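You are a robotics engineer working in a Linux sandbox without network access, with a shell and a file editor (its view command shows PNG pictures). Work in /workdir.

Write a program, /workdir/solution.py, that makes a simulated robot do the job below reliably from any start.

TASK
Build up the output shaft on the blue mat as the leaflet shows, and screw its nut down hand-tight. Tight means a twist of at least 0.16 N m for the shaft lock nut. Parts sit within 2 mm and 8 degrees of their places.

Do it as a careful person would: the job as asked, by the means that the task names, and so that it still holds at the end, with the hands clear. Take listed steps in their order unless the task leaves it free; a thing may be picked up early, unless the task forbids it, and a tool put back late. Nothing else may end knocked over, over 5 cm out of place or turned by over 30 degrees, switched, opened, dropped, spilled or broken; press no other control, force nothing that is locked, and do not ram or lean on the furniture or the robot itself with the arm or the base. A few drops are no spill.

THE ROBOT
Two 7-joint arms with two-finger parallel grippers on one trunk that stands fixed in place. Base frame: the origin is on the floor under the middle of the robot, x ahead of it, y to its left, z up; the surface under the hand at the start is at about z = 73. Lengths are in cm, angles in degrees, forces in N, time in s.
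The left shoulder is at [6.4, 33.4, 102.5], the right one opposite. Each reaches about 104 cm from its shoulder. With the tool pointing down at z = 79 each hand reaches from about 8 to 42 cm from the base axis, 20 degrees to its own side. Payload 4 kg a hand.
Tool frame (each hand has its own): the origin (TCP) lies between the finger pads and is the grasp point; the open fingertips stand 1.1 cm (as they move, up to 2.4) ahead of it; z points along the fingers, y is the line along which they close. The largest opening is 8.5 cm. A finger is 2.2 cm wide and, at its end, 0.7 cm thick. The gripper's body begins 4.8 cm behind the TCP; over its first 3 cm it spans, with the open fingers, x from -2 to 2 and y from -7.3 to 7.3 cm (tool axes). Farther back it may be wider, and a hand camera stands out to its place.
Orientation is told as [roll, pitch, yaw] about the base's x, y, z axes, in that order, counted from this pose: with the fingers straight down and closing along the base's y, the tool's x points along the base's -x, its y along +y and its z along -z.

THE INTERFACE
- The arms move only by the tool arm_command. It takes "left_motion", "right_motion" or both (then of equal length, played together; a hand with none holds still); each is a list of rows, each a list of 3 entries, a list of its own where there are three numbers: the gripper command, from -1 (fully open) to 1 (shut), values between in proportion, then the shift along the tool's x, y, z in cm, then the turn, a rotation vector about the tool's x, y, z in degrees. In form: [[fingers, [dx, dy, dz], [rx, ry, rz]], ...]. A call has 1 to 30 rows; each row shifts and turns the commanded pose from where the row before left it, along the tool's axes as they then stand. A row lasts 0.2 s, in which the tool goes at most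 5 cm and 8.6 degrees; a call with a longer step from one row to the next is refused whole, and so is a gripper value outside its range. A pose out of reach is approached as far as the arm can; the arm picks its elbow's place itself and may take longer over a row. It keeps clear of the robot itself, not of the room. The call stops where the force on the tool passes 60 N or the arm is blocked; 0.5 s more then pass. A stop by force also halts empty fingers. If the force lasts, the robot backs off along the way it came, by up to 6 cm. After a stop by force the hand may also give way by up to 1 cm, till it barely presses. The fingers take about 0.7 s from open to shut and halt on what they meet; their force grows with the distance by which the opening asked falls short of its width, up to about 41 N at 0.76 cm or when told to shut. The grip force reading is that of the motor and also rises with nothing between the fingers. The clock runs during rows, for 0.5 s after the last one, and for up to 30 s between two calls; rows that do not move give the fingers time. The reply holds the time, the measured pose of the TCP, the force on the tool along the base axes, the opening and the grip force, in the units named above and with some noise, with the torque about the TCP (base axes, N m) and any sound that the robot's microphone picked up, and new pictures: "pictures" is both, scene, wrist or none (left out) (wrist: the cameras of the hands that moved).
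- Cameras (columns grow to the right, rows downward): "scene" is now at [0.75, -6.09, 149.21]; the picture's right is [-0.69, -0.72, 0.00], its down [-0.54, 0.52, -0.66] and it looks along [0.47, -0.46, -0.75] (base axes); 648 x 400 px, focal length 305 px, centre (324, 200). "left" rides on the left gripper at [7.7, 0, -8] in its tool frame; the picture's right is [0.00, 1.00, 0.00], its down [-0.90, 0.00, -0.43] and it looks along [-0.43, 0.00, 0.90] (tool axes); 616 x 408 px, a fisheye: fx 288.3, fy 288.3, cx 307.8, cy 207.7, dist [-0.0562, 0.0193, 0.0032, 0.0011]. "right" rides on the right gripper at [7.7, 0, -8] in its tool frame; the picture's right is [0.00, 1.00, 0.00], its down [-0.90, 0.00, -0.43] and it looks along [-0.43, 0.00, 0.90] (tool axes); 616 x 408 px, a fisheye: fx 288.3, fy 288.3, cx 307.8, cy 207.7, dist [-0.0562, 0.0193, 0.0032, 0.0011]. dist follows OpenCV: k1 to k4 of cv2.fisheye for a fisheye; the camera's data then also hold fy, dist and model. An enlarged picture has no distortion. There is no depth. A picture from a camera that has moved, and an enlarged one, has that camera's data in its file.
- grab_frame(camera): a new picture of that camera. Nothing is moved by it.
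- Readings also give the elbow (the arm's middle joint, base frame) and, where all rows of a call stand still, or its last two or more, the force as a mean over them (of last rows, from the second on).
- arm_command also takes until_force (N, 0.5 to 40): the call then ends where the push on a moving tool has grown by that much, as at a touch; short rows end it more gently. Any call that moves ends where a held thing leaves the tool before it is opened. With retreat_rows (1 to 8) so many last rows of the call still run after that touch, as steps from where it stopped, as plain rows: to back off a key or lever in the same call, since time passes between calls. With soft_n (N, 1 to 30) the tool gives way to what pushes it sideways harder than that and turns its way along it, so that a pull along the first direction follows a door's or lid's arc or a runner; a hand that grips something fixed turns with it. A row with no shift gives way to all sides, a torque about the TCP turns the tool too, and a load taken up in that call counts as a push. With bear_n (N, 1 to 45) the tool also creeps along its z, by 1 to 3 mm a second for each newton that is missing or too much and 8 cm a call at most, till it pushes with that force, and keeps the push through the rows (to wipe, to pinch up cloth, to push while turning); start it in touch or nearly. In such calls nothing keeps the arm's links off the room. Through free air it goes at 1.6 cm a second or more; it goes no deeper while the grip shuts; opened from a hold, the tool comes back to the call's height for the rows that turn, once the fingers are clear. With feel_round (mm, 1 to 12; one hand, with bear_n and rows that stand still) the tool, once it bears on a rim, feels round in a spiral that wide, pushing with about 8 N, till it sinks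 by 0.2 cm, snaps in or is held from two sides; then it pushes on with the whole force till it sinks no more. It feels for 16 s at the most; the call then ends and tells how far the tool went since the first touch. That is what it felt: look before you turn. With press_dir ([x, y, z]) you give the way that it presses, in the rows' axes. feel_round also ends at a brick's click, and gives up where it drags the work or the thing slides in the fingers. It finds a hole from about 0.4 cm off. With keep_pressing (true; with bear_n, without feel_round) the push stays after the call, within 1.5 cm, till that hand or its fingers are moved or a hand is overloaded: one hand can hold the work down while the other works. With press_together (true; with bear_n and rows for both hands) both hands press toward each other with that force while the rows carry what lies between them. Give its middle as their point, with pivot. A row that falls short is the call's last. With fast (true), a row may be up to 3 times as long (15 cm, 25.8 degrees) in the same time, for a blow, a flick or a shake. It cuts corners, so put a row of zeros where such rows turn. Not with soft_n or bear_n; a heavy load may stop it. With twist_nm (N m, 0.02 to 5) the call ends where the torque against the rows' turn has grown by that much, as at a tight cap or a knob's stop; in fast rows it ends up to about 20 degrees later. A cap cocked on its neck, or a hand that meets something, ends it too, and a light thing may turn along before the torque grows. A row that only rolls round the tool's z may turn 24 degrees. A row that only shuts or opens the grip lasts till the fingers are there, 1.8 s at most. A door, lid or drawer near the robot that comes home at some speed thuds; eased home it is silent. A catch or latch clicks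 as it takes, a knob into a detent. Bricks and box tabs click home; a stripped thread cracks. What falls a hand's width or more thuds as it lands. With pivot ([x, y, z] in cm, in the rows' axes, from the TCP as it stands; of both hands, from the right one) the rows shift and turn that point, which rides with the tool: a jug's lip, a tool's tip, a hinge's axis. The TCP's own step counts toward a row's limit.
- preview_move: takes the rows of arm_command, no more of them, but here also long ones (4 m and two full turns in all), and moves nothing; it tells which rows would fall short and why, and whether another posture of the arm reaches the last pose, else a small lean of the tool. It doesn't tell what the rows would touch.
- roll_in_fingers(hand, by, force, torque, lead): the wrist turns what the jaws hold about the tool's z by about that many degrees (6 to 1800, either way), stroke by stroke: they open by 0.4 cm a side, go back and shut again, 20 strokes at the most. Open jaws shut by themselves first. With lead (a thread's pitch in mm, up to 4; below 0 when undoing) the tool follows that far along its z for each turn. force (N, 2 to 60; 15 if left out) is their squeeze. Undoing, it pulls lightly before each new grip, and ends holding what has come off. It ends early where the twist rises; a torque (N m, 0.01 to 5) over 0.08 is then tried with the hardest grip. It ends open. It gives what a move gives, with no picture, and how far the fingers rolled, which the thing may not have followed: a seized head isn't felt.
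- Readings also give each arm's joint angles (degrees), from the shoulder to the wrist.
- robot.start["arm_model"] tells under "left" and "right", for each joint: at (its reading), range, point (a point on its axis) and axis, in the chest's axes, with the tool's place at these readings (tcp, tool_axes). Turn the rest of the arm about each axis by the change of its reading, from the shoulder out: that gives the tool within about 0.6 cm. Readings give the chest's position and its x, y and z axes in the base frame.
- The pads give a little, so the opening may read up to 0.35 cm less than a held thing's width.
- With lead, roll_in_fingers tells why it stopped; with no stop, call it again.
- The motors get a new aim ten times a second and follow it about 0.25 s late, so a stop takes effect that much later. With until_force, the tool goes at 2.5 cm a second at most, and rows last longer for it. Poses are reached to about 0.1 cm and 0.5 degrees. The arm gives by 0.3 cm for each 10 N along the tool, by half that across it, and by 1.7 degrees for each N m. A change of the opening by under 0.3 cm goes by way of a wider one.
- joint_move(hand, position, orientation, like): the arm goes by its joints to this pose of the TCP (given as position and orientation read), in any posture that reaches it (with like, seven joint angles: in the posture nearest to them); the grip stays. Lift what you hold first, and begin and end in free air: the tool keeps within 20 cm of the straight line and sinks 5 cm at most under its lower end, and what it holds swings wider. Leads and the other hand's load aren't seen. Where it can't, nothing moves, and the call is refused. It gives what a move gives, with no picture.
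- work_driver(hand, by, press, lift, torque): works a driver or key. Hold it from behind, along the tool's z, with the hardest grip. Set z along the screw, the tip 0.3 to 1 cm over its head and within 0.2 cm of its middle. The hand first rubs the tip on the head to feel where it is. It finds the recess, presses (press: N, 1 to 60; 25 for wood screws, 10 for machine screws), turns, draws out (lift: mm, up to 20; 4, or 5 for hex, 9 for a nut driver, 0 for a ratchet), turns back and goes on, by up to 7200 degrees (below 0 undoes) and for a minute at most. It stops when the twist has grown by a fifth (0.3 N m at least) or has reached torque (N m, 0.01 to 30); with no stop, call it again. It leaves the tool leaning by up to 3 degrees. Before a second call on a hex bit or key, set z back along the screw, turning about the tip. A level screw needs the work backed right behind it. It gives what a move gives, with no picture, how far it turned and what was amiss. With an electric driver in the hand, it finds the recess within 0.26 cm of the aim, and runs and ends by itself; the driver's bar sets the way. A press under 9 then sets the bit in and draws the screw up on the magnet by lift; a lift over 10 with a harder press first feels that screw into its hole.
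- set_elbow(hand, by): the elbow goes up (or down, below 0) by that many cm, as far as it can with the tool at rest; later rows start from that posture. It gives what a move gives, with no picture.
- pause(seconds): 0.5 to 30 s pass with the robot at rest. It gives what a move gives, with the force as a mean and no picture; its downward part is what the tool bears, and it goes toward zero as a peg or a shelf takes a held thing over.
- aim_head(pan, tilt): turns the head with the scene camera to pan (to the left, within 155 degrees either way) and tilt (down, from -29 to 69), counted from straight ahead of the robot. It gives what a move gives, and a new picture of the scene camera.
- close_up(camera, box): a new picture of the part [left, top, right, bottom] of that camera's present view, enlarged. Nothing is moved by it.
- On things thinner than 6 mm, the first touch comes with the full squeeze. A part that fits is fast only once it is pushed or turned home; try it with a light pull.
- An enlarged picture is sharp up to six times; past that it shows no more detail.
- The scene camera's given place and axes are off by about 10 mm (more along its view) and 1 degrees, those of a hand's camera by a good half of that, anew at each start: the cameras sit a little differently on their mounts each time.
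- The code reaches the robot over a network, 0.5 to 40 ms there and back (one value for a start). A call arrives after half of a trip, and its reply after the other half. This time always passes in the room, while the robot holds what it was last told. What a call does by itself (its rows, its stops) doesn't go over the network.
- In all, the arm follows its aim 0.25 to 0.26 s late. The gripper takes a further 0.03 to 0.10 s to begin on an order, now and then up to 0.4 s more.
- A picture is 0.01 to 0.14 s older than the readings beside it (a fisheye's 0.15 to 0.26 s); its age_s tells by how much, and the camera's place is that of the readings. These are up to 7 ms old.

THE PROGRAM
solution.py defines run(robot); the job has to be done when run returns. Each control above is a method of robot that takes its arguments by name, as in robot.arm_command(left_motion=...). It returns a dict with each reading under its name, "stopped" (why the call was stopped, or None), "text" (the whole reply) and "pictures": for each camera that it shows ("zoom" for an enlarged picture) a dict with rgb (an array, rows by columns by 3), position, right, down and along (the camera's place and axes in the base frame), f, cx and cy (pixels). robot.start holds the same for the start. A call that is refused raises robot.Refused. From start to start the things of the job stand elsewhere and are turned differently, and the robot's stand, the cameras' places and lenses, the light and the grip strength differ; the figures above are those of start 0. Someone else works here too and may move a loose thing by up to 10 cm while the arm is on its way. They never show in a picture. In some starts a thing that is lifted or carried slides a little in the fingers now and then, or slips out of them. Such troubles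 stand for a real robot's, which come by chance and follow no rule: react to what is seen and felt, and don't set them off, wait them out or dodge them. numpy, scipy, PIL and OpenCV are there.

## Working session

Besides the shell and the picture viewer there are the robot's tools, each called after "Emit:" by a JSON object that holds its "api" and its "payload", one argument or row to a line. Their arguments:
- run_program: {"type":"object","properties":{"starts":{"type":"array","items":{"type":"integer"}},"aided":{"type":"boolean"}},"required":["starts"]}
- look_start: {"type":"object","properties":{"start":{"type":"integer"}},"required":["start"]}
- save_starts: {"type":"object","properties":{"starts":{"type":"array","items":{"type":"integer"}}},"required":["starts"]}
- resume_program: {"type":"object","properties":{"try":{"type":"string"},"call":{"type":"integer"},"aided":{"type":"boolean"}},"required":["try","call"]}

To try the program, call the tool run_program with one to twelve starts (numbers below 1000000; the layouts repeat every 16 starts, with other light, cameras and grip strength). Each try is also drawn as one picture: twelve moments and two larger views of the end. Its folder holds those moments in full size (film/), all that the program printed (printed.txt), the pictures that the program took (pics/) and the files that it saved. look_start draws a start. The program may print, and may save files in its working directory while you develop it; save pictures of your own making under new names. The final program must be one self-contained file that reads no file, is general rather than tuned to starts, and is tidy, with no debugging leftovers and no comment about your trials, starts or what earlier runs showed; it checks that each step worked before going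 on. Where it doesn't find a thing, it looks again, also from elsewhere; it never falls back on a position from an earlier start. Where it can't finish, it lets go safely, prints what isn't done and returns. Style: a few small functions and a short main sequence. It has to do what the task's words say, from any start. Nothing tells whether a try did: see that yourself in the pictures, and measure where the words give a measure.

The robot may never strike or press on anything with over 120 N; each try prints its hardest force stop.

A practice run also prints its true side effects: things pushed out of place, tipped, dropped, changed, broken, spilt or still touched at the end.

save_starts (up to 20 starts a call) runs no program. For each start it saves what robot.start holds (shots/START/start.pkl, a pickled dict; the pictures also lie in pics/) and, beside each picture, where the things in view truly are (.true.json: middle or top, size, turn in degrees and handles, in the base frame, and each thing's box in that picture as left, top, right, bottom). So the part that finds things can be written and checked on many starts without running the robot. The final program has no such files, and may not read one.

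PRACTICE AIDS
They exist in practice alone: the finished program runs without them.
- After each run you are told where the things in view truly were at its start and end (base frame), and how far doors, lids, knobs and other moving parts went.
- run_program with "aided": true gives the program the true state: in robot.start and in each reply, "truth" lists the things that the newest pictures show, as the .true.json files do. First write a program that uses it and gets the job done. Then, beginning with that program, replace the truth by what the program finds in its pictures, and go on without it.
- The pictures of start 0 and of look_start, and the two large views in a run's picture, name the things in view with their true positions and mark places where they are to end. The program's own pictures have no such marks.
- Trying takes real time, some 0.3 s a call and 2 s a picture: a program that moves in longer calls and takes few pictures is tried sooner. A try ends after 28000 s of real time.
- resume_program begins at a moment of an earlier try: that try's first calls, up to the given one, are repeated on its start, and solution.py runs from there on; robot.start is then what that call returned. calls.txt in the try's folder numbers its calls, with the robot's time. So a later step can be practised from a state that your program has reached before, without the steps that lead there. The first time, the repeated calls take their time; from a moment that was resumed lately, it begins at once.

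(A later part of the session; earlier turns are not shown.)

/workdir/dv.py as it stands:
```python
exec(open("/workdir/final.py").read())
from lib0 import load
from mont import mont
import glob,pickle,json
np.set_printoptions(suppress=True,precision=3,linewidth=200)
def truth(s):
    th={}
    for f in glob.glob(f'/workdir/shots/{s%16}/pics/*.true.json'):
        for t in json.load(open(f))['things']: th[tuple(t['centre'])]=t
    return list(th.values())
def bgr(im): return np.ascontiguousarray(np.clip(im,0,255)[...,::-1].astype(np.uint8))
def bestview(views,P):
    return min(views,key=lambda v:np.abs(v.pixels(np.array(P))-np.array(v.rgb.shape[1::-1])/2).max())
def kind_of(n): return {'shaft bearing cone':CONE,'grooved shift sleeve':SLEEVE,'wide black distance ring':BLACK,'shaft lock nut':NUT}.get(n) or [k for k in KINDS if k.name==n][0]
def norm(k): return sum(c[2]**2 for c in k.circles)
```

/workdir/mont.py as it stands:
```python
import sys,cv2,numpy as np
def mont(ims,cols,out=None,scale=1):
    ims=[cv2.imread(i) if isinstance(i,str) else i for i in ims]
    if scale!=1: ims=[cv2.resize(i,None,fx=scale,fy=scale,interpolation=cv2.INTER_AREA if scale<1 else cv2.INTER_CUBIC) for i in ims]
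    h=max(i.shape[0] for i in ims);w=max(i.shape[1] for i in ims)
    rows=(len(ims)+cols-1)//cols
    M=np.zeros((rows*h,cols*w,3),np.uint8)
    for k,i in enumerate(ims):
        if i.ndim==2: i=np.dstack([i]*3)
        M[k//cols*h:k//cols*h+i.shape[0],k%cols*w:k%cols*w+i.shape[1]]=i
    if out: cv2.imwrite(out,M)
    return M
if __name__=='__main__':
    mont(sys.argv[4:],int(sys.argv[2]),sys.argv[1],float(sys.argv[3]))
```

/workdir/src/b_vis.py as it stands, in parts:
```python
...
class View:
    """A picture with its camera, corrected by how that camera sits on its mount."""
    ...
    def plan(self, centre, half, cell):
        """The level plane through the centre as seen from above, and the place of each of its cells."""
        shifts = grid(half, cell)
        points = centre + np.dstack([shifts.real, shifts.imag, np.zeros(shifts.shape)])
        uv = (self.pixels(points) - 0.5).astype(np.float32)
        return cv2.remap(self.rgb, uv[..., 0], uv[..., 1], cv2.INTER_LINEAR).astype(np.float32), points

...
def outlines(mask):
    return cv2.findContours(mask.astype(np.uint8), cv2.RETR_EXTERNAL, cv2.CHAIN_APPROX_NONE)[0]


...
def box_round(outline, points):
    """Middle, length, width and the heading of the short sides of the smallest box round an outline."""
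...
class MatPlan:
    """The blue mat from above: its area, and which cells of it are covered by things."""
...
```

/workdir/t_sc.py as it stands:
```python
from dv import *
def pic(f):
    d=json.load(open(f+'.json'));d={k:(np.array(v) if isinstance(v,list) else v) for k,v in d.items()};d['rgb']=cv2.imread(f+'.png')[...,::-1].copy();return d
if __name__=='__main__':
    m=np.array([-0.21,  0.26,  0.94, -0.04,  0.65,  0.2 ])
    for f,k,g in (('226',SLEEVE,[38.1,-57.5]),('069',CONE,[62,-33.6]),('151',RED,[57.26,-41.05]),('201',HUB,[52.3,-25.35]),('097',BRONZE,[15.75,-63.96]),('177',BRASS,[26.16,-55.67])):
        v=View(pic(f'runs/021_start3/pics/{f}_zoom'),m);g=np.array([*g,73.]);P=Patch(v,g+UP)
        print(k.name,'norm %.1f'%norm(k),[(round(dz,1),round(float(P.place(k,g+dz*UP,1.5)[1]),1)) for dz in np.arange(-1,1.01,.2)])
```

```bash
cd /workdir && cat > /tmp/a.py <<'EOF'
import sys; sys.path.insert(0,'/workdir')
from t_sc import *
ims=[]
for f in ('006','013'):
    v=View(pic(f'runs/021_start7/pics/{f}_right'));P=MatPlan(v,np.array([69.5,-2,73.5]))
    im=bgr(v.plan(P.centre,60,.15)[0]);cv2.drawContours(im,outlines(P.covered),-1,(0,0,255),1)
    print(min([box_round(o,P.points) for o in outlines(P.covered)],key=lambda b:np.linalg.norm(b[0]-P.centre)))
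    ims+=[im[130:670,200:560]]
ims.append(bgr(v.rgb))
cv2.imwrite('v/a.png',np.hstack([ims[0],ims[1],cv2.resize(ims[2],(815,540))]))
EOF
python3 /tmp/a.py; grep -n -A14 'PICK brass synchro ring \[76' runs/021_start7/printed.txt | cut -c1-260 | head -44
```

```text
(array([69.425, -5.675, 73.5  ]), 21.450000762939453, 10.049995422363281, np.float64(-5.329070518200751e-15))
(array([69.575, -5.675, 73.5  ]), 21.450000762939453, 10.349998474121094, np.float64(-3.019806626980426e-14))
305:PICK brass synchro ring [76.84 29.16 73.  ] left 40 [ 22.  38.  -0.  75.  62.  55. -95.] clear 1.8
306-   #283 418.2 jointr  p [40.0, -55.01, 114.95] F [-0.2, 0.1, 0.1] T [-0.01, -0.02, -0.01] gap 4.24 q [-31, 12, 3, 73, -1, 94, 4]  
307-   #284 419.0 arm_cl  p [39.98, 55.0, 115.03] F [0.1, -0.3, 0.2] T [0.02, 0.0, 0.02] gap 8.49 q [-32, 13, 1, 73, 0, 94, 3]  
308-   #285 424.4 jointl  p [63.43, -1.74, 107.82] F [-0.1, -0.3, 0.1] T [0.01, 0.01, 0.03] gap 8.49 q [8, 36, -4, 75, -58, 61, 95]  
309-   #286 425.1 arm_cl  p [63.44, -1.71, 107.83] F [0.9, 0.5, -0.2] T [0.03, 0.0, 0.02] gap 8.49 q [8, 36, -4, 75, -58, 61, 95]  
310-  END (np.float32(99.55397), array([70.21, -1.75, 95.6 ]))
311-  FIT (array([ 0.58, -0.02,  0.16,  0.03,  0.22, -0.07]), array([69.52, -1.96, 95.6 ]), array([0.]))
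312-   #291 428.6 arm_cl  p [75.24, 0.33, 107.97] F [0.1, 0.0, 0.4] T [0.06, -0.01, 0.03] gap 8.49 q [7, 54, 1, 39, -55, 76, 83]  
313-  END (np.float32(31.817017), array([68.94, -2.15, 95.6 ]))
314-   #294 430.9 arm_cl  p [69.23, -0.65, 99.95] F [0.5, 0.3, 0.3] T [-0.04, 0.0, 0.02] gap 8.49 q [6, 48, -4, 68, -59, 60, 101]  
315-  END (np.float32(84.992836), array([69.18, -2.18, 95.6 ]))
316-  FIT (array([ 0.11,  0.51,  1.21,  0.27,  0.58, -0.01]), array([69.52, -1.96, 95.6 ]), array([0.01, 0.01]))
317-   #297 433.0 arm_cl  p [69.25, -0.66, 106.0] F [-0.1, -0.2, -0.4] T [-0.01, 0.0, -0.03] gap 8.49 q [8, 44, -1, 62, -57, 66, 93]  
318-   #298 443.6 jointl  p [70.32, -8.02, 107.84] F [-0.3, 0.1, 0.5] T [-0.02, 0.0, 0.0] gap 8.49 q [51, 51, 2, 44, 54, 71, -83]  
319-   #299 444.3 arm_cl  p [70.31, -8.05, 107.89] F [-0.1, -0.1, 0.2] T [-0.02, -0.07, -0.04] gap 8.49 q [51, 51, 2, 44, 53, 71, -83]  
```

View /workdir/v/a.png

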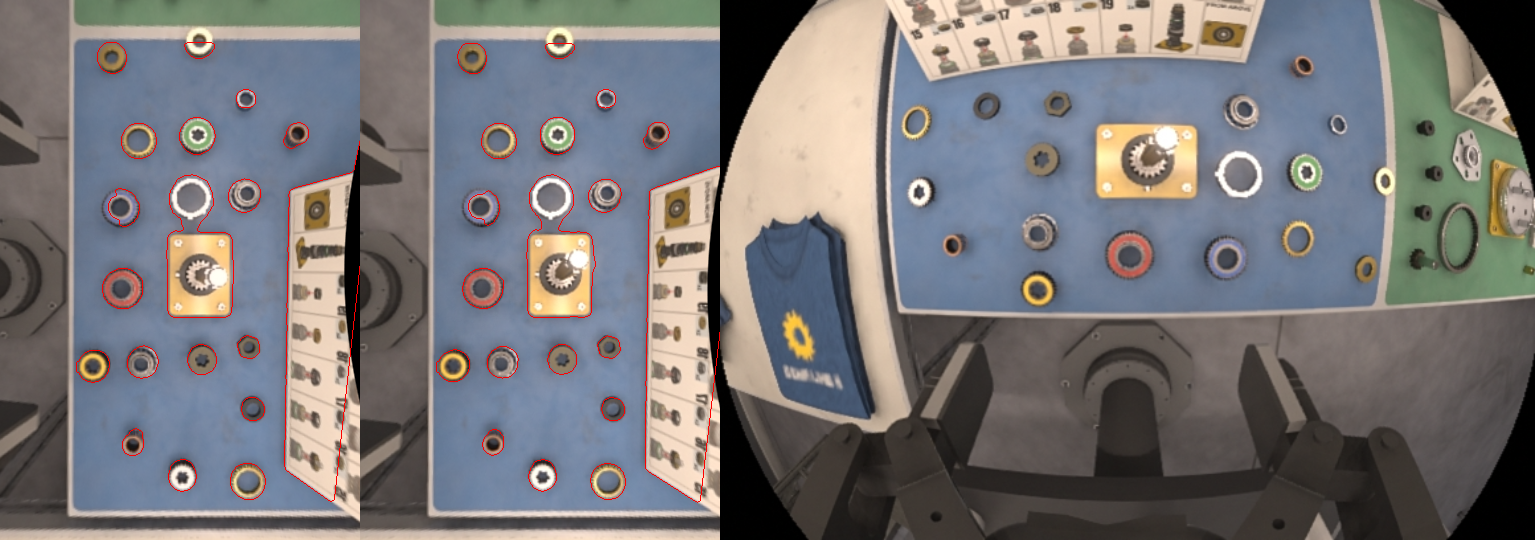

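```bash
cd /workdir && python3 - <<'EOF'
from dv import *
for t in truth(7):
    if 'bronze' in t['name'] or 'mat' in t['name']: print(t['name'],t['centre'],t.get('size'))
EOF
grep -A19 -m1 SURVEY runs/021_start7/printed.txt; grep -n -A12 'PICK brass synchro ring \[76' runs/021_start7/printed.txt >/dev/null;  sed -n '325,350p' runs/021_start7/printed.txt | cut -c1-300
```

```text
bronze thrust ring [69.4, -37.2, 73.4] [4.0, 4.0, 0.8]
SURVEY 18 of 18 
     shift sleeve [ 68.12 -13.37  73.  ] 3.31 
     red-marked gear [57.97  0.09 73.  ] 2.81 
     green-marked gear [ 69.1  -22.76  73.  ] 3.07 
     brass synchro ring [ 60.22 -22.18  73.  ] 2.58 
     brass synchro ring [76.84 29.18 73.  ] 2.49 
     bearing cone [ 76.38 -13.96  73.  ] 2.65 
     yellow-marked gear [53.6  11.63 73.  ] 3.82 
     bearing cone [60.76 11.22 73.  ] 2.80 
     bronze thrust ring [ 56.19 -34.7   73.  ] 1.83 
     dark synchro hub [69.82 10.65 73.  ] 1.51 
     white-marked gear [66.91 28.07 73.  ] 1.59 
     blue-marked gear [ 57.76 -11.81  73.  ] 4.32 
     black distance ring [77.55 18.37 73.  ] 2.75 
     lock nut [76.84  8.9  73.  ] 1.41 
     needle cage [ 83.73 -22.66  73.  ] 2.71 
     needle cage [59.67 22.8  73.  ] 2.63 
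     bright distance collar [ 76.37 -28.31  73.  ] 2.75 
     bronze thrust ring [ 69.38 -37.24  73.  ] 3.11
PICK bearing cone [60.76 11.22 73.  ] right 0 [ 57.  35.  -0.  80.  64.  50. -95.] clear 1.8
   #305 449.1 arm_cl  p [68.4, -2.42, 99.87] F [0.1, 0.7, 0.0] T [0.0, 0.01, 0.0] gap 8.49 q [52, 46, 6, 70, 59, 56, -100]  
  END (np.float32(127.53202), array([69.6 , -1.97, 95.6 ]))
  FIT (array([0.09, 0.51, 1.25, 0.17, 0.53, 0.18]), array([69.57, -1.95, 95.6 ]), array([0.04, 0.01, 0.03, 0.  , 0.02]))
   #308 451.2 arm_cl  p [68.3, -2.42, 106.04] F [0.1, 0.0, -0.1] T [0.02, -0.06, -0.03] gap 8.49 q [51, 43, 4, 65, 56, 61, -92]  
  FIT (array([0.09, 0.51, 1.25, 0.17, 0.53, 0.18]), array([69.57, -1.95, 95.6 ]), array([0.04, 0.01, 0.03, 0.  , 0.02]))
   #309 454.0 jointl  p [76.01, 28.43, 106.01] F [-0.8, 0.1, -0.6] T [0.0, 0.01, 0.07] gap 8.49 q [23, 38, 1, 75, 61, 55, -94]  
   #310 456.5 arm_cl  p [75.89, 28.4, 79.27] F [0.5, 0.1, 1.2] T [0.0, 0.04, -0.02] gap 6.13 q [29, 61, 12, 85, 81, 38, -135]  
   #311 457.2 jointl  p [76.03, 28.5, 79.28] F [0.4, 0.0, 0.1] T [0.0, 0.01, -0.03] gap 6.13 q [29, 61, 12, 85, 81, 38, -135]  
  HOVER [76.95 29.15 73.  ] shift [ 0.11 -0.02  0.  ] [(-0.51, 'black di'), (2.21, 'brass sy')] [('brass synchro ring', [76.9, 29.1, 73.4], -123.0, 0)]
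   #313 458.4 arm_cl  p [76.08, 28.46, 78.33] F [0.6, 0.6, 0.4] T [-0.01, -0.03, 0.02] gap 6.13 q [29, 62, 12, 84, 82, 38, -136]  
   #314 460.1 arm_cl {'until_force': 6} p [76.1, 28.45, 75.44] F [0.2, 0.1, -0.4] T [-0.01, 0.0, 0.0] gap 6.13 q [30, 66, 13, 83, 83, 37, -140]  
   #315 460.9 jointl  p [76.08, 28.46, 75.33] F [-0.1, -0.5, -0.2] T [-0.02, 0.0, -0.01] gap 6.13 q [30, 66, 13, 83, 83, 37, -140]  
   #316 462.6 arm_cl  p [76.09, 28.45, 75.26] F [-0.6, -0.3, -0.3] T [0.01, 0.02, 0.0] gap 4.76 q [30, 66, 13, 83, 84, 37, -140]  
   #317 463.5 arm_cl  p [76.03, 28.47, 79.22] F [0.2, 0.0, -0.1] T [0.0, -0.04, 0.04] gap 4.76 q [29, 61, 12, 84, 81, 38, -135]  
   #318 464.3 jointl  p [76.15, 28.44, 79.32] F [-0.1, 0.5, -0.7] T [0.0, 0.03, 0.01] gap 4.76 q [29, 61, 12, 84, 81, 38, -134]  
  INSPECT [77.07 29.17 77.06] shift [0.06 0.03 0.  ] phase -20.0 mid z 77.46 [('brass synchro ring', [77.0, 29.2, 77.5], -123.0, 0)]
   #320 466.3 arm_cl  p [76.07, 28.48, 106.07] F [0.3, 0.1, -0.3] T [-0.01, 0.02, 0.0] gap 4.76 q [24, 38, 4, 75, 60, 54, -94]  
   #321 468.6 jointl  p [68.45, -1.88, 106.04] F [-0.3, -0.6, 0.1] T [0.05, -0.01, 0.02] gap 4.76 q [37, 36, -14, 80, 73, 50, -94]  
   #322 470.3 arm_cl  p [68.37, -2.09, 99.29] F [0.5, -0.1, -0.3] T [-0.01, -0.02, -0.02] gap 4.76 q [39, 40, -10, 85, 80, 46, -106]  
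   #323 471.1 jointl  p [68.37, -2.07, 98.7] F [-0.6, -0.3, -0.3] T [0.04, 0.03, 0.0] gap 4.76 q [39, 41, -10, 85, 81, 46, -107]  
  INSPECT [69.53 -1.96 96.44] shift [-0.02  0.03  0.  ] phase 5.0 mid z 96.84 [('brass synchro ring', [69.5, -1.9, 96.8], -157.0, 0)]
   #325 472.0 jointl  p [68.4, -2.05, 98.31] F [-0.3, 0.1, -1.1] T [-0.01, -0.02, 0.0] gap 4.76 q [39, 41, -10, 85, 81, 46, -108]  
   #326 477.3 arm_cl {'until_force': 8} p [68.57, -2.05, 86.87] F [-0.6, -0.2, -0.9] T [0.0, 0.02, 0.04] gap 4.76 q [42, 51, -5, 89, 96, 42, -129]  
  LOWERED [ 0.17  0.01 11.61]
   #327 479.9 arm_cl {'until_force': 8} p [68.56, -2.06, 85.58] F [-1.1, 1.4, 5.9] T [-0.03, 0.02, 0.04] gap 4.76 q [42, 53, -4, 89, 98, 42, -132]  
  LOWERED [ 0.17 -0.   10.33]
```

```bash
cd /workdir; git status 2>/dev/null | head -2; grep -n "def place" -A3 src/b_vis.py; grep -l "fell short" runs/02*/printed.txt; grep -h -B6 -A3 "fell short" runs/022*/printed.txt | cut -c1-200 | head -40
```

```text
199:    def place(self, kind, guess, reach, doubt=0.012):
200-        """The best fit within reach of the guess: its foot on the guess's level, its foot by its size, its gain."""
201-        share = 0.0
202-        for half, step, span, pitch in ((reach, 0.08, doubt, 0.012), (0.08, 0.016, 0.012, 0.003)):
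runs/022_start7/printed.txt
  File "solution.py", line 433, in line
    return self.follow([(self.p + (p - self.p) * share, self.R @ Rotation.from_rotvec(spin * share).as_matrix())
           ~~~~~~~~~~~^^^^^^^^^^^^^^^^^^^^^^^^^^^^^^^^^^^^^^^^^^^^^^^^^^^^^^^^^^^^^^^^^^^^^^^^^^^^^^^^^^^^^^^^^^
                        for share in np.arange(1, count + 1) / count], **options)
                        ^^^^^^^^^^^^^^^^^^^^^^^^^^^^^^^^^^^^^^^^^^^^^^^^^^^^^^^^^
  File "solution.py", line 427, in follow
    raise Trouble(f'the {self.side} arm fell short of its aim')
<run_path>.Trouble: the right arm fell short of its aim
```

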